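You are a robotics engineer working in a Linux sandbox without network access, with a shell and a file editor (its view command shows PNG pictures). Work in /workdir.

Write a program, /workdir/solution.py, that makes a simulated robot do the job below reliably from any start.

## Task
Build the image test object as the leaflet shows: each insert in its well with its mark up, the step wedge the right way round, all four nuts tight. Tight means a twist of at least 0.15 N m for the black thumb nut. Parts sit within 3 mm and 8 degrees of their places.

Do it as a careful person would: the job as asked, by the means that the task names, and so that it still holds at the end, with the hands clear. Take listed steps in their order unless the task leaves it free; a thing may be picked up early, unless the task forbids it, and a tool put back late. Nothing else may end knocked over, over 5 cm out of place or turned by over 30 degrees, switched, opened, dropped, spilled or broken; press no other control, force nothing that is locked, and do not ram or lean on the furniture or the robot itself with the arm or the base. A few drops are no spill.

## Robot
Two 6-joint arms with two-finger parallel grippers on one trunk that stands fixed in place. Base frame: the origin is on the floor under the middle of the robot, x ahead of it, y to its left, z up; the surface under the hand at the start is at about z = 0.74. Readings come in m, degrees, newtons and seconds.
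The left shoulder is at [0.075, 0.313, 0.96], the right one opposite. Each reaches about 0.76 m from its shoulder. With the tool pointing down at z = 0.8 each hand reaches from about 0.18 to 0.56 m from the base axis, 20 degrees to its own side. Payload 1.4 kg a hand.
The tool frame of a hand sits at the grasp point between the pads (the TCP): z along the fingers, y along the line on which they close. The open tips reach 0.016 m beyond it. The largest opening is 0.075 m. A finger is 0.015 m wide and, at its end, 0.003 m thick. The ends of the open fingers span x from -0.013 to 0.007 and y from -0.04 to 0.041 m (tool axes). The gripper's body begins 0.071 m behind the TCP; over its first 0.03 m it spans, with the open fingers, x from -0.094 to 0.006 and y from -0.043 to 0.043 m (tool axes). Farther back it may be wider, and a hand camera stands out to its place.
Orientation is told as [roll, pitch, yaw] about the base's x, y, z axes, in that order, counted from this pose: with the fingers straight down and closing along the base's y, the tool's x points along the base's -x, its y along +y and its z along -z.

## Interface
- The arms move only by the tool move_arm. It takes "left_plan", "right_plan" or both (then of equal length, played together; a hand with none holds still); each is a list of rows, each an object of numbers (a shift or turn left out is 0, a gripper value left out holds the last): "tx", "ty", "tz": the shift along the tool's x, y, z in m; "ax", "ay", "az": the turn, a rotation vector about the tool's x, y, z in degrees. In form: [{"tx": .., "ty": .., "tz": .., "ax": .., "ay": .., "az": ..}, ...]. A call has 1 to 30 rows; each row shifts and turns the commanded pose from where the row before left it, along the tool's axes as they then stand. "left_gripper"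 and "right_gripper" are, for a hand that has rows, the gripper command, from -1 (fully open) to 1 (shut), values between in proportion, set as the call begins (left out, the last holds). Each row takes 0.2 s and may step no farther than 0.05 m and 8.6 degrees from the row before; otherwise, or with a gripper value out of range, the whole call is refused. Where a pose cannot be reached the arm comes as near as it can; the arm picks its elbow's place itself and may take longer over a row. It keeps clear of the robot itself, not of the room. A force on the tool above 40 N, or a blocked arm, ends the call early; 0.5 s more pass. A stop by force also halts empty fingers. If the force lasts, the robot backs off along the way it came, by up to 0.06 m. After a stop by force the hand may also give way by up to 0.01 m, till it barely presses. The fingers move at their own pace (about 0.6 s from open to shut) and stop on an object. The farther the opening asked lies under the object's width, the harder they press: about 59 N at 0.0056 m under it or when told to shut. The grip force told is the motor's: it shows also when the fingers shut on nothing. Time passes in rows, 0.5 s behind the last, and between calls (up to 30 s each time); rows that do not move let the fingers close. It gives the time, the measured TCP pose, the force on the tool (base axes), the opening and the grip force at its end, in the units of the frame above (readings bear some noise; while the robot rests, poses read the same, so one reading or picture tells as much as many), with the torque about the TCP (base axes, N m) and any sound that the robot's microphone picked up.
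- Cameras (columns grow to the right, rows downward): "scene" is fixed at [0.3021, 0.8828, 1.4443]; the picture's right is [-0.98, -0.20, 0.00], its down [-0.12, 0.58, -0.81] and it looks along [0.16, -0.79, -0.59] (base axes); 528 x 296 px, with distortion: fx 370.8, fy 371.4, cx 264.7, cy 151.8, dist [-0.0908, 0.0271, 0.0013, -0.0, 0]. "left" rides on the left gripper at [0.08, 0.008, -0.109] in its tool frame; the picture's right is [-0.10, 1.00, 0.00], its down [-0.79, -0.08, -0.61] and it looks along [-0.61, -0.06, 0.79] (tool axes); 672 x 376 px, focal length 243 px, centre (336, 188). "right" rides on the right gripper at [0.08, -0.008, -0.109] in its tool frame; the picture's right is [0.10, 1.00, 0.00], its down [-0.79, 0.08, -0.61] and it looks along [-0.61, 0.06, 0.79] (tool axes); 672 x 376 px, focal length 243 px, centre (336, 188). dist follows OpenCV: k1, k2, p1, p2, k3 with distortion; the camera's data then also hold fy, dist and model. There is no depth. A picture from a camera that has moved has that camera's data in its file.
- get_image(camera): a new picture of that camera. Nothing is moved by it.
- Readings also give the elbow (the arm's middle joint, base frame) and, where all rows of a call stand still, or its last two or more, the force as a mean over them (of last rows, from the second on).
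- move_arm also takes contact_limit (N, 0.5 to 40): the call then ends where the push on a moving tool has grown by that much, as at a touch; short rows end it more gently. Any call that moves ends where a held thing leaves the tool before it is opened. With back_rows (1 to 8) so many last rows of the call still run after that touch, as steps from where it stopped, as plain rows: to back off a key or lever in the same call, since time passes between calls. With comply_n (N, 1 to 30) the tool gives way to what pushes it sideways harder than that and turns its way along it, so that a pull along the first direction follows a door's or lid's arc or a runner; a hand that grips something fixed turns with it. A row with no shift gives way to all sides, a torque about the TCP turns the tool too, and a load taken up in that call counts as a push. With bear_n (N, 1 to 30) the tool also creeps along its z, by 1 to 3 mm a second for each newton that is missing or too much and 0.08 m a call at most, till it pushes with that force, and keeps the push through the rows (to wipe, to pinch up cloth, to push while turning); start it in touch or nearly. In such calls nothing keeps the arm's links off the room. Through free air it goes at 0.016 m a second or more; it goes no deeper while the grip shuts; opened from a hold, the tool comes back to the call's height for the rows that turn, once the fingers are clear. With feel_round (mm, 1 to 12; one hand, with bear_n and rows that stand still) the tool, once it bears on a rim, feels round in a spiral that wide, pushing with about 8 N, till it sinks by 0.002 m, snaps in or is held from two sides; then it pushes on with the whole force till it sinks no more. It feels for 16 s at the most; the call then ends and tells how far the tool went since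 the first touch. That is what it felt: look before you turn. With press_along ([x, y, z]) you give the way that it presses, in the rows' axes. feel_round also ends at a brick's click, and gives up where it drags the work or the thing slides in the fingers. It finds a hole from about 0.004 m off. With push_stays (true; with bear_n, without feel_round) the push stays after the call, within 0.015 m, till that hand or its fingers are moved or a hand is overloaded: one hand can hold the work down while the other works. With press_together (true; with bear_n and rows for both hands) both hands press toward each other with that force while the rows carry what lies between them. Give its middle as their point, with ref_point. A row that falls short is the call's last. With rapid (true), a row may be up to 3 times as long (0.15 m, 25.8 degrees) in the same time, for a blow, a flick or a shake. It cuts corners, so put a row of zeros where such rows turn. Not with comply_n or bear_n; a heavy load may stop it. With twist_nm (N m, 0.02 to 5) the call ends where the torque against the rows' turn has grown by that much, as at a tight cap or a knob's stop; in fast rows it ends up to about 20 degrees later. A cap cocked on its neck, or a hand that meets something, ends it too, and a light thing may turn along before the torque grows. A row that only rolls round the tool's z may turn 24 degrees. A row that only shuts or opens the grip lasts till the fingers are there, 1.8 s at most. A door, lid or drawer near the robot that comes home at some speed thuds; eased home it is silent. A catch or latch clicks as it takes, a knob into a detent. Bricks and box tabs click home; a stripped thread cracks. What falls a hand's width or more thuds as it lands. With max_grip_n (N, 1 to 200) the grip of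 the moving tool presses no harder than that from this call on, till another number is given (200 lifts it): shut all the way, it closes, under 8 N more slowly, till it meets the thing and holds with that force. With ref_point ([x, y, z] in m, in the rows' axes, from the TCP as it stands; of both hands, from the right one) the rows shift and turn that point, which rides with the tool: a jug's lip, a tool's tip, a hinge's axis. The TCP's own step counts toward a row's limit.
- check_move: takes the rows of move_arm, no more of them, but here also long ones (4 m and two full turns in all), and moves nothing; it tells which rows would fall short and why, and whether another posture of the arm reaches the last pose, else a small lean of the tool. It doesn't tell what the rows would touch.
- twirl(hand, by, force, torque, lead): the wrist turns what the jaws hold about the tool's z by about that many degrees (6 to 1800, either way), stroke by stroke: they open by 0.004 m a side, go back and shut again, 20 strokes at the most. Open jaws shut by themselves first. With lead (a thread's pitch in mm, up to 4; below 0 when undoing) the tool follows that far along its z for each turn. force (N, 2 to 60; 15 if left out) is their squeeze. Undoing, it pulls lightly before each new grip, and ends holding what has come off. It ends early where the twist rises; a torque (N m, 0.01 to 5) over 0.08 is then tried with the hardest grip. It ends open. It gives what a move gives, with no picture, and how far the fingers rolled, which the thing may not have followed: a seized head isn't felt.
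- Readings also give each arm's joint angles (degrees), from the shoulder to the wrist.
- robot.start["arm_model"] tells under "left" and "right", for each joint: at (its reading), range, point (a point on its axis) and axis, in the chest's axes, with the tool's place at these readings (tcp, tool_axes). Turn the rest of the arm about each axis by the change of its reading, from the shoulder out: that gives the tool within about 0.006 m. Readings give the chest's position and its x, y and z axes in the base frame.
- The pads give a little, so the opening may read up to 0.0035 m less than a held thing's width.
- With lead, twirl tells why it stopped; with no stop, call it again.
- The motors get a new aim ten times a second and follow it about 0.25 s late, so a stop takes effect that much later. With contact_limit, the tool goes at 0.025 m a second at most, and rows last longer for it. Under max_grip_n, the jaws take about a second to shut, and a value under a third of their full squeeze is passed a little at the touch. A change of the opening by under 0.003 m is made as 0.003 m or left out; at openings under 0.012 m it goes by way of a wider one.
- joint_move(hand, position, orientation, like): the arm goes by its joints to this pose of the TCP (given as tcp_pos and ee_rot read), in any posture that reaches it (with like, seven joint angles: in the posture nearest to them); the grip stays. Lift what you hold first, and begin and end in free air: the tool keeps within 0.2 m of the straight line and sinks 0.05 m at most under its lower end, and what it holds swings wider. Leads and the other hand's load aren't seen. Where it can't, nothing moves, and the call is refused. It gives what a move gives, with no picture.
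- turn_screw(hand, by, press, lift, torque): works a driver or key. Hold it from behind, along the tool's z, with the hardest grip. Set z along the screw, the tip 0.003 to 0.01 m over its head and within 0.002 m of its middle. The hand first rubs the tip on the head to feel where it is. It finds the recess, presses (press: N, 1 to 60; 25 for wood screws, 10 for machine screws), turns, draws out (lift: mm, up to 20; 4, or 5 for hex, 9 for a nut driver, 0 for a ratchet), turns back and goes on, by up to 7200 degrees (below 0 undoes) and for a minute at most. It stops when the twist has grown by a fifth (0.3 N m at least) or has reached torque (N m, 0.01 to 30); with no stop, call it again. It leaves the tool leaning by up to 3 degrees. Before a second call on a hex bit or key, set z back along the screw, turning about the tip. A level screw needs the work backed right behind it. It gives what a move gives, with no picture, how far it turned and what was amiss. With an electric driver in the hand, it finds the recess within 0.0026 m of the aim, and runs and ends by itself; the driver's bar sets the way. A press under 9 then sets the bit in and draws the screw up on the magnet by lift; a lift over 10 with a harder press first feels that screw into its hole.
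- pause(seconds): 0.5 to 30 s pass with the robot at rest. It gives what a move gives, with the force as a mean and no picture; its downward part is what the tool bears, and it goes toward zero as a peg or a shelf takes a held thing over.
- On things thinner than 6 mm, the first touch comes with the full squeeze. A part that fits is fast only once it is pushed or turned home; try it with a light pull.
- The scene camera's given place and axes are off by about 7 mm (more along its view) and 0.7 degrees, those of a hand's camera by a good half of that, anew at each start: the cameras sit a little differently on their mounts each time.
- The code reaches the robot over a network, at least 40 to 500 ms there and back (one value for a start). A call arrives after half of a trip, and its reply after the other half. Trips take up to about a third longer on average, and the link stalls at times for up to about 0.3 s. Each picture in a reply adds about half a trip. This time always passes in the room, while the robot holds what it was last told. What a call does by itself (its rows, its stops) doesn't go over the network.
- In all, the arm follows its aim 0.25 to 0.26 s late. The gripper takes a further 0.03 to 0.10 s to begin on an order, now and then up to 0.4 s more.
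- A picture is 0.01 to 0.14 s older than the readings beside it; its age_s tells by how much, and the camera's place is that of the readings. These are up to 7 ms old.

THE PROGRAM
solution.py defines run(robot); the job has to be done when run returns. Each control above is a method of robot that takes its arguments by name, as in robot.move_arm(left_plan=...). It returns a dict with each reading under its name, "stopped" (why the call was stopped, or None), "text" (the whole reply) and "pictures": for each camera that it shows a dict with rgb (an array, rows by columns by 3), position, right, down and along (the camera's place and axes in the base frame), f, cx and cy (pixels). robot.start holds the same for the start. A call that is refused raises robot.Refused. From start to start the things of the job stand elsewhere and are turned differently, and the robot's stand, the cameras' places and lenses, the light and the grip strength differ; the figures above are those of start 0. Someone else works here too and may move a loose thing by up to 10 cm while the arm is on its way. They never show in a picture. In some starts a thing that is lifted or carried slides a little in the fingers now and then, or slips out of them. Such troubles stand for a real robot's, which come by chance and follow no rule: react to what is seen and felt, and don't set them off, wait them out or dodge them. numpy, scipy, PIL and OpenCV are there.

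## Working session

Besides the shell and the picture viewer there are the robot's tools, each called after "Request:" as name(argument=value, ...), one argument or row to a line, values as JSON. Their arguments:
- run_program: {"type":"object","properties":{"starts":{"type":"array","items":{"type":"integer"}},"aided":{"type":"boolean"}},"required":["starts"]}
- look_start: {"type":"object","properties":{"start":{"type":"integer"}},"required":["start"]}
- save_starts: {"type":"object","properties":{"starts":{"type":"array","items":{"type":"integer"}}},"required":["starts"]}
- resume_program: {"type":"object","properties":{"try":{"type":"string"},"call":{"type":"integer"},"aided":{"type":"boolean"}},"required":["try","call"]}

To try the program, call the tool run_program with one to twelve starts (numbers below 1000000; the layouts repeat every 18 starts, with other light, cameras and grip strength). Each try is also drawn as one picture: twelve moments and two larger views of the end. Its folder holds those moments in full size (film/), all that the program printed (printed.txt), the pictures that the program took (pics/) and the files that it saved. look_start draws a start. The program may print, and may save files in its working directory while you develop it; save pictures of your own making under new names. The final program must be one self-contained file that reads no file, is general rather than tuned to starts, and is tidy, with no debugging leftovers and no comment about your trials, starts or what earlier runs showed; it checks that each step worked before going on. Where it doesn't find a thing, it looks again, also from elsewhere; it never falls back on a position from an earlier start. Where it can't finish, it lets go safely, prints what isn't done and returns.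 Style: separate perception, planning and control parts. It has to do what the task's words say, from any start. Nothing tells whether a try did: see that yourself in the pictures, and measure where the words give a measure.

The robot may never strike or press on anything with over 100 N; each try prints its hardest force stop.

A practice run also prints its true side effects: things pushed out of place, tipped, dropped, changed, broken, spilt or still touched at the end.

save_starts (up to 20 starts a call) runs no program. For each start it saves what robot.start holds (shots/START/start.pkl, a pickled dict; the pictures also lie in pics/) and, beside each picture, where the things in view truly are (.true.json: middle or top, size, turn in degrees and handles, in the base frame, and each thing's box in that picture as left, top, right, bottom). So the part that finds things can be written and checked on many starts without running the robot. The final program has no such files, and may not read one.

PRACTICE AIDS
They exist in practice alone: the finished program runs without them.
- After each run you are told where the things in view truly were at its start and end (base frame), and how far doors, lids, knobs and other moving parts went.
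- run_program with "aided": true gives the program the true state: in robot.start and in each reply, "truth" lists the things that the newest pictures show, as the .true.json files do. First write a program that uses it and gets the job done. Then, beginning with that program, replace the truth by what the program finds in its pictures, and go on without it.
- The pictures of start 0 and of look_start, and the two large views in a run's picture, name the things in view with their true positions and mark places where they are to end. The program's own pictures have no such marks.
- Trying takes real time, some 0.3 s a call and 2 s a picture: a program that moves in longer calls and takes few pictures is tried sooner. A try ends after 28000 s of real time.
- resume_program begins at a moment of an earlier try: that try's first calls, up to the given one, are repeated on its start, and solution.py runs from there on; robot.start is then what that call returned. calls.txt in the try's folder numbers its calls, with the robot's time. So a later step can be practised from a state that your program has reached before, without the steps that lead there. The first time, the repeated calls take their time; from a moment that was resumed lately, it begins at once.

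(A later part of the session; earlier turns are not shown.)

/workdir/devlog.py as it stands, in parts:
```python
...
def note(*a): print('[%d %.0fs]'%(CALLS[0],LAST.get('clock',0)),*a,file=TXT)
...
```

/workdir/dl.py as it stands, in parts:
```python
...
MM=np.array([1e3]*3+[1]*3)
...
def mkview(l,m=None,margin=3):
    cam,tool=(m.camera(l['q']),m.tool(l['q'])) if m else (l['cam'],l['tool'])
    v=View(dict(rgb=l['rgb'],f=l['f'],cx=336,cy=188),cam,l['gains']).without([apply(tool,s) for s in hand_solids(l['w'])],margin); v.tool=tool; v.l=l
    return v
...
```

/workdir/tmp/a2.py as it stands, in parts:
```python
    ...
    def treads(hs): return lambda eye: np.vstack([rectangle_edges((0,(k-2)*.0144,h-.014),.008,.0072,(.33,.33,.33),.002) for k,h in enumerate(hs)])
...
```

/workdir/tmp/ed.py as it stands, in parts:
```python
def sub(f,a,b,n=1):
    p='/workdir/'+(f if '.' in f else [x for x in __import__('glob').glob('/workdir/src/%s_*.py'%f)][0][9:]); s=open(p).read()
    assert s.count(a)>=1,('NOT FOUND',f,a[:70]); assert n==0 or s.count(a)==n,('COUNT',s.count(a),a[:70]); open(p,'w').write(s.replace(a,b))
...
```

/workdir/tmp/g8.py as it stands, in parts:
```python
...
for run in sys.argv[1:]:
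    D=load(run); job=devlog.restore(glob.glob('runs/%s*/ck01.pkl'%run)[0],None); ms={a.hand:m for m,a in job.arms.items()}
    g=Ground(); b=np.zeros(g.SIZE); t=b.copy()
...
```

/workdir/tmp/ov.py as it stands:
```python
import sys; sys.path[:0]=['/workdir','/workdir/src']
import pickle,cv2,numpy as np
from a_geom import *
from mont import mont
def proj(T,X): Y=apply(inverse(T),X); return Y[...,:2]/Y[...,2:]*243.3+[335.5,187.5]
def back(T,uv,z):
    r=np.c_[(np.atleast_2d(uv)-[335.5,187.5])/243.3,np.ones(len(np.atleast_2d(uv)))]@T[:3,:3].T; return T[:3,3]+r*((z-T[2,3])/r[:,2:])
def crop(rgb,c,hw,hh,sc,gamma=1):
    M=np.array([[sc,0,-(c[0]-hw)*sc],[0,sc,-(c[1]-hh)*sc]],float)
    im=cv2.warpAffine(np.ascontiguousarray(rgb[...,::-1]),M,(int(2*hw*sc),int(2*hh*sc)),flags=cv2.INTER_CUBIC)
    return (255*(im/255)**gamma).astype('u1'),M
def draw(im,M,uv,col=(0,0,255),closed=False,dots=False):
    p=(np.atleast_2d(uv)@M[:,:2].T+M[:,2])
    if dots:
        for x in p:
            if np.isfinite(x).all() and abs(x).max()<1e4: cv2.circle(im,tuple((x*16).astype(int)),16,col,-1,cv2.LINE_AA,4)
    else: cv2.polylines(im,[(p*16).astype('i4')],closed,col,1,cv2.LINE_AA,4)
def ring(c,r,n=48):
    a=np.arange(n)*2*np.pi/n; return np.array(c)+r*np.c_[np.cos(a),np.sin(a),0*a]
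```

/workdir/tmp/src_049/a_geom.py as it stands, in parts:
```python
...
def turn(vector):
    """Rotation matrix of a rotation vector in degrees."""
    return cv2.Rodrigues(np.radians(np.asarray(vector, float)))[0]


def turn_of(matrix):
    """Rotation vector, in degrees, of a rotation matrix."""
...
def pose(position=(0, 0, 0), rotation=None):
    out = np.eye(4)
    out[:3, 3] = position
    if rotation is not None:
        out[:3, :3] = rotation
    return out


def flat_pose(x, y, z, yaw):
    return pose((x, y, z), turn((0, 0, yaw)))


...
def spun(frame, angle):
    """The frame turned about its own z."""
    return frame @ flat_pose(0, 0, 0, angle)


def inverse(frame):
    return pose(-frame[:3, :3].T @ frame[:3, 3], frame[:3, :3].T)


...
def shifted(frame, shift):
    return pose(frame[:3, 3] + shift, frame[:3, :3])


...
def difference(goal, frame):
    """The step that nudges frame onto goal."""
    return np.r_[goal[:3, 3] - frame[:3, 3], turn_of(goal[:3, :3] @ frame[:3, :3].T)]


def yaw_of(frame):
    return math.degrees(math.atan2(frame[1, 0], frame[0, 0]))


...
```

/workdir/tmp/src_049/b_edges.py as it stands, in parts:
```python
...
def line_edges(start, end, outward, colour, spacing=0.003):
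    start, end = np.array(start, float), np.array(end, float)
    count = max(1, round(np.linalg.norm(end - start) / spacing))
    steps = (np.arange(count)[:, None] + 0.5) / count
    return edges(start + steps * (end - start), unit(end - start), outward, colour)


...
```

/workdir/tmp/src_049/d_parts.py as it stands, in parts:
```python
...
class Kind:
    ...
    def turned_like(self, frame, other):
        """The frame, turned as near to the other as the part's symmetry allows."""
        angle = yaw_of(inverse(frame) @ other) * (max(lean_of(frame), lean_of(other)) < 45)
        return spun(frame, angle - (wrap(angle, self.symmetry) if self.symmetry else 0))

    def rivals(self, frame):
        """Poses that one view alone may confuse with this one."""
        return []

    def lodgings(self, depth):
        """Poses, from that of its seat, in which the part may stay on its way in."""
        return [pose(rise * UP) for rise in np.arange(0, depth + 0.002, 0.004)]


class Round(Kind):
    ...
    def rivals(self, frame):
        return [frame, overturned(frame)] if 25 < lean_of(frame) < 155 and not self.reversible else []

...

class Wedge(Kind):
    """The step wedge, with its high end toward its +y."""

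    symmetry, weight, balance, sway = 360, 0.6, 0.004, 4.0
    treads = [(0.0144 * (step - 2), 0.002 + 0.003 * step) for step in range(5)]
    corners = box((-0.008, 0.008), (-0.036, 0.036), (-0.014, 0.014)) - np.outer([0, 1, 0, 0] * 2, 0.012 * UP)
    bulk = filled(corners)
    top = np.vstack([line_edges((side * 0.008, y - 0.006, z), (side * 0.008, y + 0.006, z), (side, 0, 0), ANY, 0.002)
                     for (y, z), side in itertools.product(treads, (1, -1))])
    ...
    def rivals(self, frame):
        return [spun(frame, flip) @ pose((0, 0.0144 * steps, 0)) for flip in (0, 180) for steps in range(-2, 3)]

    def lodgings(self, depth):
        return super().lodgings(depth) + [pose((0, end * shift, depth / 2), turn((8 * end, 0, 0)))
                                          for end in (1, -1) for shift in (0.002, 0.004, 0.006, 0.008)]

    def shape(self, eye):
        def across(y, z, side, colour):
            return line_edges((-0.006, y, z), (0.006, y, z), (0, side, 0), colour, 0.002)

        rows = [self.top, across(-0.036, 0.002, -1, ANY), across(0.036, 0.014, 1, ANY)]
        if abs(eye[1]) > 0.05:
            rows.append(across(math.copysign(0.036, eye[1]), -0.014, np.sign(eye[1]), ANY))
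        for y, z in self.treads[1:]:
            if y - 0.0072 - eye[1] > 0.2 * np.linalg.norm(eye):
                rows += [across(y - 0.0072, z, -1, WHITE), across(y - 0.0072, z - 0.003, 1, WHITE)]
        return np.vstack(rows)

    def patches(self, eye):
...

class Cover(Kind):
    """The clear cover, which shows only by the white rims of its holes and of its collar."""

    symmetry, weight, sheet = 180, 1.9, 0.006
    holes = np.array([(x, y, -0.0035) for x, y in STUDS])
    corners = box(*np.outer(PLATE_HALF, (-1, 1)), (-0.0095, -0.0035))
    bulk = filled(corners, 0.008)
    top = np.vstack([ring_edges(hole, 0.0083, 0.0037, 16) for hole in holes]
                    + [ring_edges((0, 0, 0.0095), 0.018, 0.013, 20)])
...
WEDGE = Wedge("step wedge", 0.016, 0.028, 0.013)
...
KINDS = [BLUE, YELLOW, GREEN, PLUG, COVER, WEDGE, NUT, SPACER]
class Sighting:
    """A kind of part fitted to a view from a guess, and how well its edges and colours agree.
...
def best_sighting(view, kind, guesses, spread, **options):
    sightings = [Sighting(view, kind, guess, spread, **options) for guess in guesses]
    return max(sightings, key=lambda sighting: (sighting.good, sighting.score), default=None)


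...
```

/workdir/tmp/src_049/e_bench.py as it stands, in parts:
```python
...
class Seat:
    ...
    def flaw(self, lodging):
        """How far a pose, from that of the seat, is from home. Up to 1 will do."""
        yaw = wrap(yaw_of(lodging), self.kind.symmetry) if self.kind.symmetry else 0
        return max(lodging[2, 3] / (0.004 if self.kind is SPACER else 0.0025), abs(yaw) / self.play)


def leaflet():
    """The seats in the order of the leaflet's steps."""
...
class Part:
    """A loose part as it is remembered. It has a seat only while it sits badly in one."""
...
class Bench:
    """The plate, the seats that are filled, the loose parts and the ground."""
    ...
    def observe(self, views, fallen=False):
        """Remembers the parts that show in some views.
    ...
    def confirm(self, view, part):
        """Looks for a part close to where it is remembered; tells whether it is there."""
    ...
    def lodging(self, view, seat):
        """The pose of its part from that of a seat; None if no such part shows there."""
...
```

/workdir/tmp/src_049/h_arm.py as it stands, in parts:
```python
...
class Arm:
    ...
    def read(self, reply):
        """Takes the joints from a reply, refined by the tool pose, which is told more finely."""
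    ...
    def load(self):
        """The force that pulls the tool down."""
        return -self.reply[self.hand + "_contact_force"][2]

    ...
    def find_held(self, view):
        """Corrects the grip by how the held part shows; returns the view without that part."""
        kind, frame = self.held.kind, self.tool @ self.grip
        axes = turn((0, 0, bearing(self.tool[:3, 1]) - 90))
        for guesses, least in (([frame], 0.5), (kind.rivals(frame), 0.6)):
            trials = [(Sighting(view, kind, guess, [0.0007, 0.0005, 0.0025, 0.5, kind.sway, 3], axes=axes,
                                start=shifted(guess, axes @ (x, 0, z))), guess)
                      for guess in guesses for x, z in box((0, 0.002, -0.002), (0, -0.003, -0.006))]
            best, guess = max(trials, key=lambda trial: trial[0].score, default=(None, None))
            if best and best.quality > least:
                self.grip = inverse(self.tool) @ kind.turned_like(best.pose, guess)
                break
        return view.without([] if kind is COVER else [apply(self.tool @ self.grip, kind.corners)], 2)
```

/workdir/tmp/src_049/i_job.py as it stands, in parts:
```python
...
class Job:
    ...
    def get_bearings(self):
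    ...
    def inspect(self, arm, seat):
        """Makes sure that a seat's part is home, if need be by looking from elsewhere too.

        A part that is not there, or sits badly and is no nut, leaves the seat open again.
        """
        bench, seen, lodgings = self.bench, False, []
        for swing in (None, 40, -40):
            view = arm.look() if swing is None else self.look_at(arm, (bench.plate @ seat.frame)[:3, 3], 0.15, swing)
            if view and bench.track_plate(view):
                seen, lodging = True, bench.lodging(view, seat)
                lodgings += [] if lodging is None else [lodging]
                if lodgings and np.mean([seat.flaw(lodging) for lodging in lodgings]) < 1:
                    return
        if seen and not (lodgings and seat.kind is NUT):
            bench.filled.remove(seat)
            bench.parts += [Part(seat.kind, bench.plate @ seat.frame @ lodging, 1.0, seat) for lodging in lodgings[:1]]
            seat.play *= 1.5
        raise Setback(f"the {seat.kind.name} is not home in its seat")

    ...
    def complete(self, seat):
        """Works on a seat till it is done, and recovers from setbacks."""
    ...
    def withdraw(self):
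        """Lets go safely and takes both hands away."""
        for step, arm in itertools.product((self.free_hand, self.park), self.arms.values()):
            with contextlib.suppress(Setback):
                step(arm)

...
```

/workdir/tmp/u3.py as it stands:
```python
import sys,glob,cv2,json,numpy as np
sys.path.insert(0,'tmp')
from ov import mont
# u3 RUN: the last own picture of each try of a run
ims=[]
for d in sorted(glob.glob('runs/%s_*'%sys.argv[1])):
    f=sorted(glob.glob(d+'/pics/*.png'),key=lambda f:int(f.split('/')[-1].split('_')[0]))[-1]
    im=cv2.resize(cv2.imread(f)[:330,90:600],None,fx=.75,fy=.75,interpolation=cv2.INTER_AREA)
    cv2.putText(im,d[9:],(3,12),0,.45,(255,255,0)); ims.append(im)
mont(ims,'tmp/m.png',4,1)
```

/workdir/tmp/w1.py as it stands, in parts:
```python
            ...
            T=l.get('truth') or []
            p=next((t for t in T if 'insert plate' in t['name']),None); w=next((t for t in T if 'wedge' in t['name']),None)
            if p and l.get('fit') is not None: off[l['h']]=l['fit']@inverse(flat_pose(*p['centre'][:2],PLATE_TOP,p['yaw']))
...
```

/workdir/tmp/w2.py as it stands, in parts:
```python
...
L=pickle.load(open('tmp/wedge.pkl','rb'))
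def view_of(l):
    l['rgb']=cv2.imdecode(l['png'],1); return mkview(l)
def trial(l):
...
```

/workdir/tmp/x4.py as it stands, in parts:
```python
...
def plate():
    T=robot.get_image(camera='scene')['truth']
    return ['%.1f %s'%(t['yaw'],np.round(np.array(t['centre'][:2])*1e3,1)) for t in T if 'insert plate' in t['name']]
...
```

```bash
cd /workdir/tmp && cat ed.py && cat > e31.py <<'EOF'
from ed import *
sub('d','''        def across(y, z, side, colour):
            return line_edges((-0.006, y, z), (0.006, y, z), (0, side, 0), colour, 0.002)

        rows = [self.top, across(-0.036, 0.002, -1, ANY), across(0.036, 0.014, 1, ANY)]
        if abs(eye[1]) > 0.05:
            rows.append(across(math.copysign(0.036, eye[1]), -0.014, np.sign(eye[1]), ANY))
        for y, z in self.treads[1:]:
            if y - 0.0072 - eye[1] > 0.2 * np.linalg.norm(eye):
                rows += [across(y - 0.0072, z, -1, WHITE), across(y - 0.0072, z - 0.003, 1, WHITE)]
        return np.vstack(rows)
''','''        """The metal shines, so the edge of a step shows from both ends, now bright and now dark."""
        def across(y, z, side, spacing=0.001):
            return line_edges((-0.006, y, z), (0.006, y, z), (0, side, 0), ANY, spacing)

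        rows = [self.top, across(0.036, 0.014, 1)] + [across(y - 0.0072, z - 0.0005, -1) for y, z in self.treads]
        if abs(eye[1]) > 0.05:
            rows.append(across(math.copysign(0.036, eye[1]), -0.014, np.sign(eye[1]), 0.002))
        return np.vstack(rows)
''')
sub('d','''        return super().lodgings(depth) + [pose((0, end * shift, depth / 2), turn((8 * end, 0, 0)))
                                          for end in (1, -1) for shift in (0.002, 0.004, 0.006, 0.008)]
''','''        cocked = [pose((0, end * shift, depth / 2), turn((8 * end, 0, 0)))
                  for end in (1, -1) for shift in (0.002, 0.004, 0.006, 0.008)]
        return [spun(way, flip) for way in super().lodgings(depth) + cocked for flip in (0, 180)]
''')
sub('d','''        return [spun(frame, flip) @ pose((0, 0.0144 * steps, 0)) for flip in (0, 180) for steps in range(-2, 3)]
''','''        return [spun(frame, flip) @ pose((0, 0.0144 * steps, 0)) for flip in (0, 180) for steps in range(-2, 3)]

    def slips(self, frame):
        return [frame @ pose((0, end * shift, 0)) for end in (1, -1) for shift in (0.007, 0.014, 0.021, 0.028)]
''')
sub('d','''        """Poses that one view alone may confuse with this one."""
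        return []
''','''        """Poses that one view alone may confuse with this one."""
        return []

    def slips(self, frame):
        """Poses far from this one in which the same fingers would still hold the part."""
        return []
''')
sub('h','''        for guesses, least in (([frame], 0.5), (kind.rivals(frame), 0.6)):
            trials = [(Sighting(view, kind, guess, [0.0007, 0.0005, 0.0025, 0.5, kind.sway, 3], axes=axes,
                                start=shifted(guess, axes @ (x, 0, z))), guess)
                      for guess in guesses for x, z in box((0, 0.002, -0.002), (0, -0.003, -0.006))]
            best, guess = max(trials, key=lambda trial: trial[0].score, default=(None, None))
            if best and best.quality > least:
                self.grip = inverse(self.tool) @ kind.turned_like(best.pose, guess)
                break
''','''        trials = [(Sighting(view, kind, guess, [0.0007, 0.0005, 0.0025, 0.5, kind.sway, 3], axes=axes,
                            start=shifted(guess, axes @ (x, 0, z))), 1.2 if guess is frame else 1)
                  for guess in [frame] + kind.slips(frame) for x, z in box((0, 0.002, -0.002), (0, -0.003, -0.006))]
        best, _ = max(trials, key=lambda trial: trial[0].score * trial[1])
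        if best.quality > 0.5:
            self.grip = inverse(self.tool) @ kind.turned_like(best.pose, frame)
''')
sub('i','''                if lodgings and np.mean([seat.flaw(lodging) for lodging in lodgings]) < 1:''','''                if lodgings and np.median([seat.flaw(lodging) for lodging in lodgings]) < 1:''')
EOF
python3 e31.py; cd ..; cat > tmp/w6.py <<'EOF'
exec(open('tmp/w2.py').read().split("def trial")[0])
L+=pickle.load(open('tmp/wedge_fail.pkl','rb'))
class A(Arm):
    def __init__(s,l,g): s.t=l['tool']; s.grip=g; s.held=Part(WEDGE,None)
    tool=property(lambda s:s.t)
def held(l):
    v=view_of(l); t=l['true']; g=l['tool']@l['grip']; t=pose(t[:3,3],g[:3,:3]); out=[]
    for sh in (0,.004,-.004,.01,-.01,.0144,-.0144):
        a=A(l,inverse(l['tool'])@t@pose((0,sh,0))); a.find_held(v); e=inverse(t)@l['tool']@a.grip; out.append(np.r_[e[:3,3]*1e3,turn_of(e[:3,:3])])
    e=inverse(t)@l['tool']@l['grip2']; out.append(np.r_[e[:3,3]*1e3,turn_of(e[:3,:3])])
    return out
def seat(l):
    v=view_of(l); b=Bench(); b.plate=l['fit']; b.filled=b.seats[:10]; e=b.lodging(v,b.seats[9])
    return np.r_[e[:3,3]*1e3,turn_of(e[:3,:3])] if e is not None else np.full(6,np.nan)
H=[i for i,l in enumerate(L) if l['k']=='held']; S=[i for i,l in enumerate(L) if l['k']=='seat']
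with Pool(2) as p: E=np.array(p.map(held,[L[i] for i in H])); F=np.array(p.map(seat,[L[i] for i in S]))
for j in range(8): print(j,'y err',np.percentile(E[:,j,1],(0,5,25,50,75,95,100)).round(1),'z',np.percentile(E[:,j,2],(0,50,100)).round(1),'x',np.percentile(E[:,j,0],(0,50,100)).round(1),'bad',[H[i] for i in np.nonzero(abs(E[:,j,1])>3)[0]])
print(np.percentile(F[:-1],(0,50,100),axis=0),F[-1])
EOF
time ./r w6
```

```text
def sub(f,a,b,n=1):
    p='/workdir/'+(f if '.' in f else [x for x in __import__('glob').glob('/workdir/src/%s_*.py'%f)][0][9:]); s=open(p).read()
    assert s.count(a)>=1,('NOT FOUND',f,a[:70]); assert n==0 or s.count(a)==n,('COUNT',s.count(a),a[:70]); open(p,'w').write(s.replace(a,b))
def between(f,a,b,new):
    p='/workdir/'+(f if '.' in f else [x for x in __import__('glob').glob('/workdir/src/%s_*.py'%f)][0][9:]); s=open(p).read()
    assert s.count(a)==1,('COUNT',s.count(a),a); i=s.index(a); j=s.index(b,i+len(a)) if b else len(s); open(p,'w').write(s[:i]+new+s[j:])
0 y err [-1.1 -0.9 -0.5 -0.1  0.5  1.1  1.2] z [-1.8 -0.3  1.3] x [-0.9  0.   0.9] bad []
1 y err [-2.5 -1.8 -1.1  0.5  1.1  1.9  2.3] z [-3.3 -1.6  3.5] x [-0.8  0.1  0.9] bad []
2 y err [-3.8 -2.7 -2.1 -1.6 -0.1  1.5  1.9] z [-4.2 -1.6  4.6] x [-1.1 -0.1  1.2] bad [63]
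3 y err [-2.8 -2.5 -1.9  0.3  1.1  1.6  1.9] z [-4.2 -1.6  2.6] x [-0.8  0.   0.9] bad []
4 y err [-11.5  -2.5  -1.6  -0.9   0.6   1.8   2.1] z [-8.2 -1.4  3. ] x [-1. -0.  1.] bad [163, 554]
5 y err [-13.4  -1.   -0.4   0.    0.5   1.2   2.4] z [-5.7 -0.4  1.4] x [-0.9  0.1  0.8] bad [94, 377]
6 y err [-13.5  -1.2  -0.6  -0.2   0.3   1.1   3.1] z [-4.8 -0.4  0.9] x [-0.8  0.   0.8] bad [51, 377, 554]
7 y err [-15.6  -1.5  -0.7   0.    0.7   1.3   1.6] z [-3.  -1.2  2.3] x [-1.2  0.1  1.3] bad [51, 387]
[[nan nan nan nan nan nan]
 [nan nan nan nan nan nan]
 [nan nan nan nan nan nan]] [   0.12    0.25   -0.35   -0.08    0.31 -179.3 ]
real	1m16.751s
user	2m16.125s
sys	0m0.325s
```

```bash
cd /workdir; cat > tmp/w7.py <<'EOF'
exec(open('tmp/w6.py').read().split("H=[i for")[0])
import e_bench
def bs(*a,**k):
    global B; B=best_sighting(*a,**k); return B
e_bench.best_sighting=bs
def seat2(l):
    e=seat(l); f=inverse(l['fit']@leaflet()[9].frame)@B.pose; return np.r_[e,B.quality,B.colour,B.share,f[2,3]*1e3,yaw_of(f)]
S=[i for i,l in enumerate(L) if l['k']=='seat']
with Pool(2) as p: F=np.array(p.map(seat2,[L[i] for i in S]))
print(np.nanpercentile(F[:-1],(0,50,100),axis=0))
for i,f in zip(S,F):
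    if np.isnan(f[0]) or abs(f[5])>3 or f[2]>2: print(i,L[i]['run'],L[i]['call'],f,L[i]['w0'] if 'w0' in L[i] else '')
EOF
./r w7
```

```text
[[-0.31 -0.19 -3.37 -0.36 -0.24 -0.82  0.73  0.99  0.89 -3.58 -0.82]
 [ 0.1   0.15  0.21 -0.03  0.01 -0.13  0.83  1.    1.    0.2  -0.13]
 [ 0.44  2.    2.04  7.52  0.14  0.62  0.97  1.    1.    2.04  0.62]]
2 033_start23 218 [ 0.41  0.07  2.04 -0.24 -0.12  0.18  0.83  1.    1.    2.04  0.18] {'name': 'step wedge', 'centre': [0.321, 0.065, 0.764], 'size': [0.016, 0.072, 0.028], 'yaw': 100.0, 'tilt': 0, 'foot_top_z': [0.75, 0.778]}
555 047_start17152 223 [  nan   nan   nan   nan   nan   nan  0.83  1.    1.   -3.58  0.41] {'name': 'step wedge', 'centre': [0.374, -0.059, 0.764], 'size': [0.016, 0.072, 0.028], 'yaw': -76.0, 'tilt': 0, 'foot_top_z': [0.75, 0.778]}
663 049_46071 198 [   0.12    0.25   -0.35   -0.08    0.31 -179.3     0.94    1.      1.     -0.35 -179.3 ] 
```

```bash
cd /workdir; cat > tmp/w8.py <<'EOF'
from dl import *
from multiprocessing import Pool
import importlib.util,d_parts,re,textwrap
class U(pickle.Unpickler):
    def persistent_load(s,i): return None if i=='R' else KINDS[int(i[1:])]
src=open('tmp/src_049/d_parts.py').read(); src=src[src.index('class Wedge'):src.index('class Cover')]; ns=dict(vars(d_parts)); exec(src,ns); OLD=ns['Wedge'].shape; NEW=d_parts.Wedge.shape
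def one(run):
    job,c=U(open('runs/%s/ck01.pkl'%run,'rb')).load(); M={a.hand:a.model for a in job.arms.values()}
    A=[l for f in sorted(glob.glob('runs/%s/views0[01].pkl'%run)) for l in pickle.load(open(f,'rb'))]
    Ls=[l for l in A if l['call']<=c and 'look_at' in l['tag'] and 'search' not in l['tag']]
    Tk=[l for l in A if l['tag'].startswith('take') and len(l['filled'])==9][:1]
    for l in Ls+Tk: l['rgb']=cv2.imdecode(l['png'],1)
    w=[t for l in Ls for t in l['truth'] or [] if 'wedge' in t['name']][-1]; p=[t for l in Ls for t in l['truth'] or [] if 'insert plate' in t['name']][-1]
    true=shifted(flat_pose(*w['centre'],w['yaw']),np.r_[job.bench.plate[:2,3]-p['centre'][:2],0]); out=run
    for sh in (OLD,NEW):
        d_parts.Wedge.shape=sh; b=Bench(); b.plate=job.bench.plate; b.observe([mkview(l,M[l['h']]) for l in Ls])
        P=sorted([q for q in b.parts if q.kind is WEDGE],key=lambda q:-q.evidence)
        out+=' | ev %.1f/%.1f %s'%(P[0].evidence,P[1].evidence if len(P)>1 else 0,(difference(P[0].pose,true)*MM)[[0,1,5]].round().astype(int))
        if Tk: ok=b.confirm(mkview(Tk[0]),P[0]); out+=' %s %s'%(str(ok)[0],(difference(P[0].pose,true)*MM)[[0,1,5]].round().astype(int))
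    return out
runs=[d.split('/')[1] for r in sys.argv[1:] for d in sorted(glob.glob('runs/%s*/ck01.pkl'%r))]
with Pool(2) as p:
    for o in p.imap(one,runs): print(re.sub(' +',' ',o))
EOF
time ./r w8 036_start7 040_start8 046 047 048 050
```

```text
036_start7 | ev 2.8/0.0 [-1 4 0] T [-6 4 -4] | ev 2.0/0.0 [-1 4 0] T [-5 5 -4]
040_start8 | ev 2.4/0.0 [-1 1 1] T [-3 -3 -2] | ev 2.2/0.0 [-2 0 0] T [-3 -3 -2]
046_start11098 | ev 2.1/0.0 [-1 1 1] T [-2 3 1] | ev 1.7/0.0 [-2 0 0] T [-2 3 1]
046_start13116 | ev 4.2/0.0 [ 0 3 -1] T [ 1 1 -1] | ev 4.1/0.0 [ 0 3 -1] T [ 1 1 -1]
046_start14125 | ev 4.2/-0.3 [-2 2 1] T [-2 0 0] | ev 3.8/0.0 [-2 2 1] T [-2 0 0]
046_start15134 | ev 2.2/0.2 [ 5 19 0] T [4 3 0] | ev 3.0/0.0 [ 6 4 -1] T [4 4 0]
046_start16143 | ev 2.1/0.3 [-10 -14 0] T [-2 1 0] | ev 0.7/0.0 [ -9 -15 0] T [-2 1 0]
046_start17152 | ev 3.8/-0.3 [0 6 1] T [0 3 1] | ev 3.0/0.2 [0 6 1] T [0 4 1]
046_start18161 | ev 2.0/0.2 [-4 2 1] T [-2 1 1] | ev 1.6/0.0 [-4 2 1] T [-2 1 1]
046_start271828 | ev 2.3/0.0 [-2 1 1] T [-3 4 0] | ev 2.1/0.0 [-2 -1 0] T [-3 4 0]
046_start31415 | ev 1.8/0.0 [0 3 0] T [1 1 0] | ev 1.7/0.0 [ 0 3 -1] T [1 2 0]
046_start777 | ev 3.5/-0.3 [-3 1 0] T [-3 2 0] | ev 2.5/0.0 [-3 2 0] T [-3 1 0]
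046_start8071 | ev 2.2/0.3 [-4 7 0] T [-2 2 0] | ev 1.2/0.0 [-2 2 0] T [-2 2 0]
046_start999999 | ev 5.6/0.2 [-3 2 0] T [-2 2 0] | ev 4.7/-0.3 [-3 2 0] T [-2 2 0]
047_start14125 | ev 4.2/0.2 [-1 2 0] T [-3 0 0] | ev 3.4/0.0 [-1 2 0] T [-3 0 0]
047_start15134 | ev 2.4/0.2 [ 5 24 1] T [ 3 7 -1] | ev 2.7/0.2 [5 7 0] T [ 3 7 -1]
047_start17152 | ev 4.1/0.2 [1 7 1] T [2 4 1] | ev 3.5/0.2 [ 2 -6 1] T [2 4 1]
048_start20000 | ev 3.6/0.3 [-2 1 0] T [-3 1 0] | ev 3.4/0.0 [-2 1 0] T [-3 1 0]
048_start20001 | ev 4.1/0.0 [-4 1 0] T [-3 1 0] | ev 3.0/0.0 [-4 2 0] T [-3 2 0]
048_start20002 | ev 2.4/0.2 [1 0 0] T [ 1 0 -1] | ev 2.1/0.0 [1 0 0] T [1 0 0]
048_start20003 | ev 1.5/0.0 [ 0 3 -1] T [0 1 0] | ev 2.0/0.0 [ 0 2 -1] T [0 2 0]
048_start20004 | ev 5.2/-0.3 [-2 3 1] T [-4 1 1] | ev 3.6/0.0 [-2 3 1] T [-4 -3 1]
048_start20005 | ev 2.2/0.0 [-4 8 0] T [-4 -1 -2] | ev 1.6/0.0 [-1 4 0] T [-4 0 -2]
048_start20006 | ev 2.9/0.0 [-9 -7 0] T [-1 6 -1] | ev 2.8/0.0 [-6 7 0] T [-2 7 -1]
048_start20007 | ev 2.8/-0.3 [-3 2 -1] T [-2 2 0] | ev 3.2/0.2 [-3 3 0] T [-2 3 0]
050_start46071 | ev 4.2/0.2 [-1 2 0] T [-2 2 0] | ev 3.0/0.2 [-2 2 0] T [-2 3 0]
real	6m9.111s
user	11m58.234s
sys	0m5.340s
```

```bash
cd /workdir/tmp && cat > e32.py <<'EOF'
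from ed import *
sub('d',"def across(y, z, side, spacing=0.001):","def across(y, z, side, spacing=np.linalg.norm(eye) / 135):")
EOF
python3 e32.py; cd ..; sed -i 's/for sh in (OLD,NEW)/for sh in (NEW,)/' tmp/w8.py; ./r w8 036_start7 040_start8 046 047 048 050 | cut -c5- | paste - -; ./r w4 "[None]"; ./r w6 | head -8; ./r w7 | cut -c1-150
```

```text
start7 | ev 2.4/0.0 [-1 4 0] T [-5 5 -4]	start8 | ev 2.4/0.0 [-2 -1 0] T [-3 -7 -2]
start11098 | ev 2.0/0.0 [-2 0 0] T [-2 3 1]	start13116 | ev 4.1/0.0 [ 0 3 -1] T [ 1 1 -1]
start14125 | ev 3.8/0.3 [-2 2 1] T [-2 0 0]	start15134 | ev 3.1/0.0 [ 6 5 -1] T [4 4 0]
start16143 | ev 0.7/0.2 [ -8 -15 0] T [-2 1 0]	start17152 | ev 3.3/0.3 [0 6 1] T [0 4 1]
start18161 | ev 1.6/0.0 [-4 2 1] T [-2 1 1]	start271828 | ev 2.4/0.0 [-2 -1 0] T [-3 4 0]
start31415 | ev 1.7/0.3 [ 0 3 -1] T [1 2 0]	start777 | ev 2.7/-0.3 [-3 2 0] T [-3 2 0]
start8071 | ev 1.6/0.2 [-4 7 0] T [-2 2 0]	start999999 | ev 4.6/0.3 [-3 2 0] T [-2 2 0]
start14125 | ev 3.6/0.0 [-1 2 0] T [-3 0 0]	start15134 | ev 3.1/0.2 [5 7 0] T [ 3 7 -1]
start17152 | ev 3.4/0.2 [1 7 1] T [2 4 1]	start20000 | ev 3.5/0.0 [-2 1 0] T [-3 1 0]
start20001 | ev 3.7/0.0 [-4 2 0] T [-3 2 0]	start20002 | ev 2.2/0.0 [1 1 0] T [ 1 0 -1]
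start20003 | ev 2.1/0.0 [ 0 2 -1] T [0 1 0]	start20004 | ev 4.0/0.3 [-2 3 1] T [-4 1 1]
start20005 | ev 1.8/0.0 [-3 6 0] T [-4 0 -2]	start20006 | ev 3.1/0.0 [-7 8 -1] T [-2 7 -1]
start20007 | ev 3.1/-0.3 [-3 3 0] T [-2 3 0]	start46071 | ev 3.2/0.2 [-2 17 0] T [-2 3 0]
None
  tray 55 q [0.63 0.68 0.78 0.83] s-flip [26. 31. 43. 56.] s-shift [ 3.  9. 24. 31.] [92, 605, 553, 72]
  held 55 q [0.64 0.72 0.78 0.81] s-flip [13. 19. 31. 36.] s-shift [ 1. 10. 20. 27.] [377, 511, 367, 52]
  seat 48 q [0.66 0.73 0.8  0.84] s-flip [20. 33. 50. 67.] s-shift [10. 20. 29. 33.] [532, 555, 428, 607]
0 y err [-1.1 -1.  -0.5 -0.1  0.4  1.1  1.4] z [-1.7 -0.3  1.1] x [-0.8  0.   0.9] bad []
1 y err [-2.5 -1.8 -1.1  0.6  1.4  2.1  2.7] z [-3.3 -1.5  3.6] x [-0.7  0.1  1. ] bad []
2 y err [-3.7 -2.8 -2.  -1.6  0.1  1.7  1.9] z [-4.8 -1.6  4.5] x [-1.  -0.1  1.2] bad [63, 218]
3 y err [-3.  -2.7 -1.8  0.5  1.3  1.8  2.1] z [-4.8 -1.4  3.1] x [-0.8  0.   1. ] bad [218]
4 y err [-12.9  -4.4  -1.5  -1.1   0.8   1.8   2.2] z [-5.5 -1.5  3. ] x [-0.8  0.   1. ] bad [163, 377, 554]
5 y err [-1.  -0.8 -0.3  0.1  0.5  1.2  1.3] z [-2.5 -0.4  1.5] x [-0.8  0.1  0.8] bad []
6 y err [-15.4  -7.2  -0.7  -0.2   0.4   1.2   2.4] z [-8.4 -0.5  1. ] x [-1.3  0.   0.8] bad [218, 367, 377, 661]
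7 y err [-15.6  -1.5  -0.7   0.    0.7   1.3   1.6] z [-3.  -1.2  2.3] x [-1.2  0.1  1.3] bad [51, 387]
[[-0.26 -2.15 -2.76 -8.06 -0.21 -0.8   0.7   0.99  0.88 -4.51 -0.8 ]
 [ 0.09  0.09  0.22 -0.03  0.02 -0.17  0.84  1.    1.    0.21 -0.16]
 [ 0.44  1.95  2.31  7.76  0.14  0.58  0.99  1.    1.    2.31  0.58]]
460 046_start17152 209 [  nan   nan   nan   nan   nan   nan  0.77  1.    1.   -4.51 -0.02] {'name': 'step wedge', 'centre': [0.336, -0.065, 0.764], 's
607 048_start20004 287 [ 0.05 -2.15  2.31 -8.06 -0.01 -0.19  0.78  1.    1.    2.31 -0.19] {'name': 'step wedge', 'centre': [0.337, -0.082, 0.764], 's
663 049_46071 198 [   0.11    0.2    -0.44   -0.07    0.26 -179.3     0.97    1.      1.     -0.44 -179.3 ] 
```

```bash
cd /workdir && cat > tmp/x9.py <<'EOF'
if not job.bench.filled:
    job.get_bearings()
    for s in job.bench.seats[:9]: job.complete(s)
seat=job.bench.seats[9]; f=seat.frame; seat.frame=spun(f,180); job.complete(seat); note('CHAOS wedge reversed'); seat.frame=f; job.done.remove(seat)
job.complete(seat); job.withdraw()
EOF
echo '{"run":"050_start46071","ck":10,"script":"x9"}' > tmp/cfg.json; python3 tmp/u3.py 049
```

```text
(no output)
```

Request:
resume_program(
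  try="050_start46071",
  call=191,
  aided=true,
)

```text
start 46071: the program ran to its end; ended at 467 s after 42 calls; force stops 0; side effects: none; picture: runs/051_start46071/film.png
truly, at the start (base frame, m): pink insert plate middle [0.467, -0.003, 0.766], turned -78.0 degrees; blue fibre insert middle [0.545, 0.24, 0.758], turned -90.0 degrees; yellow speck insert middle [0.649, 0.306, 0.758], turned -90.0 degrees; green mass insert middle [0.597, 0.174, 0.758], turned -90.0 degrees; green mass insert middle [0.649, 0.24, 0.758], turned -90.0 degrees; blue fibre insert middle [0.597, 0.306, 0.758], turned -90.0 degrees; yellow speck insert middle [0.545, 0.174, 0.758], turned -90.0 degrees; yellow speck insert middle [0.597, 0.24, 0.758], turned -90.0 degrees; green mass insert middle [0.545, 0.306, 0.758], turned -90.0 degrees; blue fibre insert middle [0.649, 0.174, 0.758], turned -90.0 degrees; step wedge middle [0.441, 0.204, 0.758], turned 0.0 degrees; clear cover plate middle [0.551, -0.211, 0.753], turned -2.0 degrees; red contrast plug middle [0.444, -0.315, 0.755], turned -92.0 degrees; white spacer middle [0.493, 0.306, 0.753], turned -90.0 degrees; white spacer middle [0.493, 0.24, 0.753], turned -90.0 degrees; white spacer middle [0.493, 0.174, 0.753], turned -90.0 degrees
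truly, at the end (base frame, m): pink insert plate middle [0.343, -0.005, 0.766], turned -79.0 degrees; blue fibre insert middle [0.369, 0.056, 0.764], turned -79.0 degrees; yellow speck insert middle [0.295, 0.04, 0.764], turned -151.0 degrees; green mass insert middle [0.384, -0.019, 0.764], turned -165.0 degrees; green mass insert middle [0.303, 0.003, 0.764], turned -169.0 degrees; blue fibre insert middle [0.309, -0.034, 0.764], turned -78.0 degrees; yellow speck insert middle [0.376, 0.018, 0.764], turned -151.0 degrees; yellow speck insert middle [0.347, -0.027, 0.764], turned -152.0 degrees; green mass insert middle [0.332, 0.049, 0.764], turned 119.0 degrees; blue fibre insert middle [0.34, 0.011, 0.764], turned -79.0 degrees; step wedge middle [0.354, -0.063, 0.764], turned -80.0 degrees; clear cover plate middle [0.551, -0.211, 0.753], turned -2.0 degrees; red contrast plug middle [0.444, -0.315, 0.755], turned -92.0 degrees; white spacer middle [0.493, 0.306, 0.753], turned -90.0 degrees; white spacer middle [0.493, 0.24, 0.753], turned -90.0 degrees; white spacer middle [0.493, 0.174, 0.753], turned -90.0 degrees
```

View /workdir/tmp/m.png

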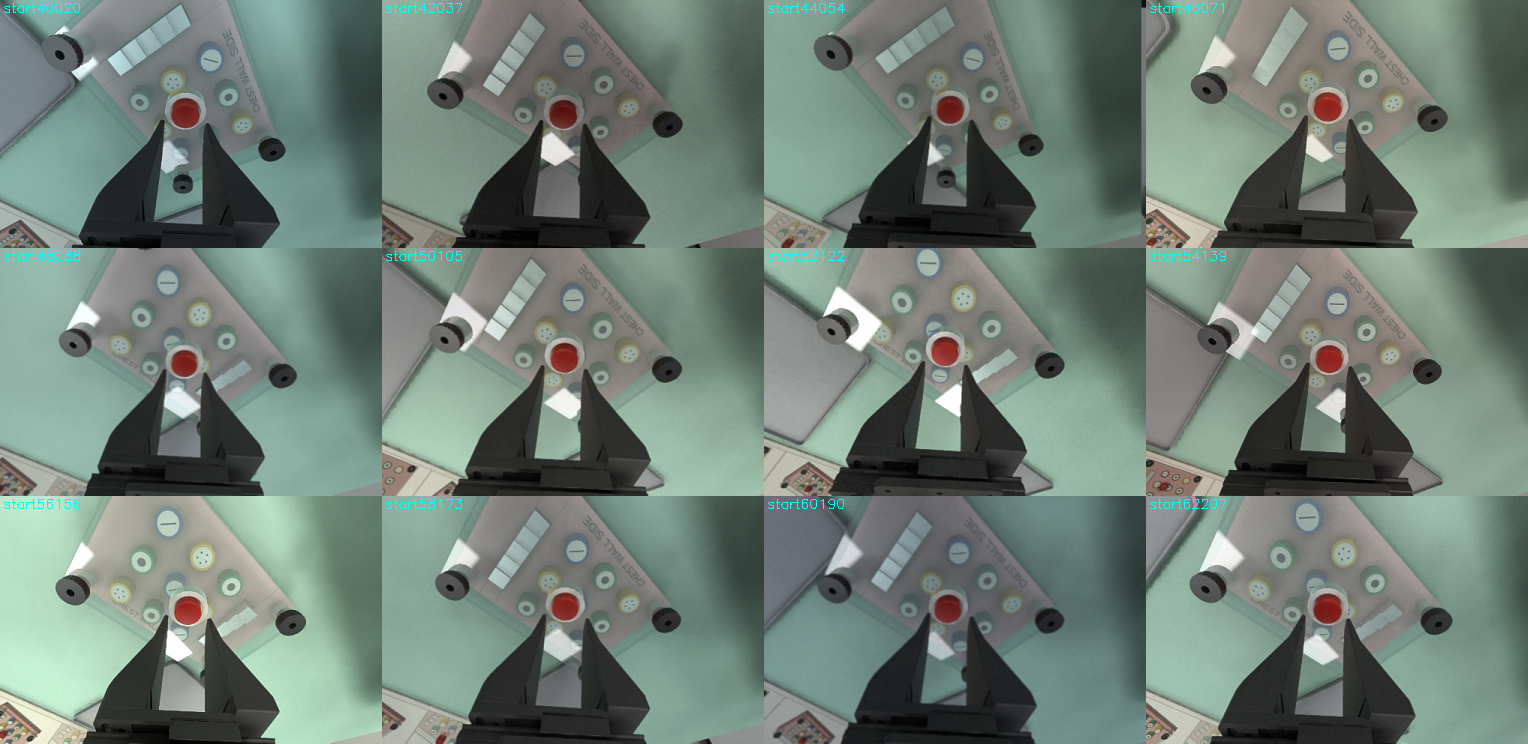

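```bash
cd /workdir && ./sl 051_start46071 190 240 150 | grep -v " move \| plate "; ls tmp/drift 2>/dev/null; grep -l " drift " runs/*/dev.txt
```

```text
[191] grasp 0 step wedge [44.1 21. 75.7] ('L', 0, False)
[194] confirm step wedge True d [-0.4 0.1 0.1 -0. -0. -0.1] err [-0.8 6.4 -0.6]
[196] close w15.7 29.3
[198] held q0.87 c1.00 s0.63 d [0.3 -0.2 0. 0. 0.2 -0.]
[200] CONTACT step wedge -1.0 off [2.6 0.1]
[201] SUNK True [1.6 1. 0.8]
[205] height 1.5 yaw -0.2 q0.84 c1.00 s1.00 true [-1. 0.9 0. 0.]
[205] CHAOS wedge reversed
[206] height 1.6 yaw 179.8 q0.86 c1.00 s1.00 true [-1. 0.9 0. -180.]
[208] height 0.8 yaw 179.8 q0.82 c1.00 s1.00 true [-1. 0.9 0. -180.]
[210] height -0.5 yaw -179.9 q0.90 c1.00 s1.00 true [-1. 0.9 0. -180.]
[210] PRINT Trying again: the step wedge is not home in its seat.
[212] searched step wedge [(array([35.4, -5.9, 76.5]), 1, 1.0)]
[212] grasp 1 step wedge [35.4 -5.9 76.5] ('L', 0, False)
[214] height -0.6 yaw 179.9 q0.97 c1.00 s1.00 true [-1. 0.9 0. -180.]
[214] confirm step wedge True d [1.4 1.4 -1.3 -0.2 0. 0.1] err [0.8 3.9 -0.3]
[216] close w15.7 30.0
[219] held q0.77 c1.00 s0.66 d [-0.8 0.2 -0.4 -0. 1.2 -0.6]
[221] CONTACT step wedge -0.4 off [1.3 0.4]
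[223] SUNK True [0.1 0.4 1.]
[227] height -0.7 yaw -0.3 q0.95 c1.00 s1.00 true [-0.2 -0.3 0. -1.]
31:Run 031 (2,3 aided) both complete; wedge pivots in fingers (sway 4, grasp at COM), inspect averages views + yaw. Inserts' yaw drifts up to 7deg in Job.screw (cover slides on tops).
33:Run 032 (23,24 unaided, single file): both built; 23 marks drifted 12deg; 24 side effect: patient top pushed.
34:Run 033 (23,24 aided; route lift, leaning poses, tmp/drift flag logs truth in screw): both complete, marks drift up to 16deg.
runs/033_start23/dev.txt
runs/033_start24/dev.txt
runs/034_start23/dev.txt
runs/035_start23/dev.txt
```

```bash
cd /workdir; grep -h "drift\|CONTACT nut\|THREADED\|CHECKPOINT\|TIGHT" runs/033_start23/dev.txt | sed -n '/CHECKPOINT 16/,$p' | sed 's/  */ /g' | cut -c1-120; ls start0 start0/pics; ls pics | head
```

```text
Run 031 (2,3 aided) both complete; wedge pivots in fingers (sway 4, grasp at COM), inspect averages views + yaw. Inserts' yaw drifts up to 7deg in Job.screw (cover slides on tops).
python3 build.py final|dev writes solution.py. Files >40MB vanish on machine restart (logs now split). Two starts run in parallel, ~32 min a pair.
Run 032 (23,24 unaided, single file): both built; 23 marks drifted 12deg; 24 side effect: patient top pushed.
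[295 584s] CHECKPOINT 16 call 295 cpu 37
[305 606s] drift -1 -1 0 0 0 0 plate [330. 6.] 100 F [-0.2, 0.8, 5.2]
[305 606s] CONTACT nut -1.5 off [0.7 2.7]
[307 610s] drift 3 3 1 2 4 16 plate [332. 5.] 99 F [-0.5, -2.7, 3.1]
[309 614s] drift 3 3 1 2 4 16 plate [332. 5.] 99 F [2.1, -0.5, 2.1]
[311 616s] drift 3 4 1 2 4 16 plate [332. 5.] 99 F [-1.6, 0.5, -4.9]
[313 617s] drift 3 4 1 2 4 16 plate [332. 5.] 99 F [-1.8, 0.2, -0.8]
[313 617s] THREADED True
[362 724s] TIGHT strokes 11
[362 724s] CHECKPOINT 17 call 362 cpu 39
[372 744s] drift 3 3 1 1 3 15 plate [333. 6.] 100 F [-1.1, -1.1, 6.2]
[372 744s] CONTACT nut -2.3 off [-1.8 0.4]
[374 749s] drift 3 3 1 1 3 15 plate [333. 6.] 100 F [-1.2, -3.2, 3.6]
[376 751s] drift 3 3 1 1 3 15 plate [333. 6.] 100 F [0.8, 1.0, 2.5]
[378 753s] drift 4 4 2 2 3 16 plate [333. 6.] 100 F [1.2, 1.2, -5.5]
[380 755s] drift 4 4 2 2 3 16 plate [332. 6.] 100 F [-0.7, -1.1, 0.9]
[380 755s] THREADED True
[437 870s] TIGHT strokes 25
[437 870s] CHECKPOINT 18 call 437 cpu 41
[448 892s] drift 3 3 2 3 3 15 plate [333. 6.] 100 F [0.7, -0.7, 6.1]
[448 892s] CONTACT nut -3.5 off [-1.6 0.3]
[450 897s] drift 3 3 2 3 3 15 plate [333. 6.] 100 F [-1.3, -1.2, 3.8]
[452 900s] drift 3 3 2 3 3 15 plate [333. 6.] 100 F [2.7, 2.0, 2.7]
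[454 902s] drift 3 3 2 3 3 15 plate [332. 5.] 100 F [0.3, 1.2, -4.6]
[456 904s] drift 3 3 2 3 3 15 plate [332. 5.] 100 F [0.6, -0.7, -0.1]
[456 904s] THREADED True
[505 1011s] TIGHT strokes 36
[505 1011s] CHECKPOINT 19 call 505 cpu 43
[525 1059s] drift 3 5 3 3 2 16 plate [332. 7.] 100 F [0.9, -1.1, 8.0]
[525 1059s] CONTACT nut -0.9 off [0.6 0.2]
[527 1064s] drift 3 5 3 3 2 16 plate [332. 7.] 100 F [3.1, -0.9, 1.6]
[529 1067s] drift 3 5 3 3 2 16 plate [332. 7.] 100 F [3.0, -3.5, 1.3]
[531 1069s] drift 3 5 3 3 2 16 plate [332. 7.] 100 F [-3.1, 2.6, -0.3]
[531 1069s] THREADED False
[537 1083s] drift 3 5 3 3 2 16 plate [332. 7.] 100 F [-1.4, 0.9, 8.3]
[537 1083s] CONTACT nut 2.0 off [-0.3 -0. ]
[539 1088s] drift 3 5 3 3 2 16 plate [332. 7.] 100 F [0.6, 0.4, 1.1]
[541 1091s] drift 3 5 3 3 2 16 plate [332. 7.] 100 F [2.7, -3.2, 1.4]
[543 1093s] drift 3 5 3 3 2 16 plate [332. 7.] 100 F [-0.4, 0.1, 0.5]
[543 1093s] THREADED False
[549 1107s] drift 3 5 3 3 2 16 plate [332. 7.] 100 F [-1.9, 0.7, 8.6]
[549 1107s] CONTACT nut 0.8 off [-0.9 1.1]
[551 1112s] drift 3 5 3 3 2 16 plate [332. 7.] 100 F [1.9, -0.2, 1.1]
[553 1115s] drift 3 4 2 3 2 16 plate [333. 6.] 100 F [3.9, -3.8, 1.4]
[555 1117s] drift 3 4 3 3 2 16 plate [331. 7.] 101 F [0.3, -1.2, -5.4]
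[557 1118s] drift 3 4 3 3 2 16 plate [331. 7.] 101 F [0.6, -0.6, 1.5]
[557 1118s] THREADED True
[606 1226s] TIGHT strokes 47
[606 1226s] CHECKPOINT 20 call 606 cpu 47
[620 1251s] CHECKPOINT 21 call 620 cpu 48
start0:
pics

start0/pics:
000_left.json
000_left.png
000_right.json
000_right.png
000_scene.json
000_scene.png
```

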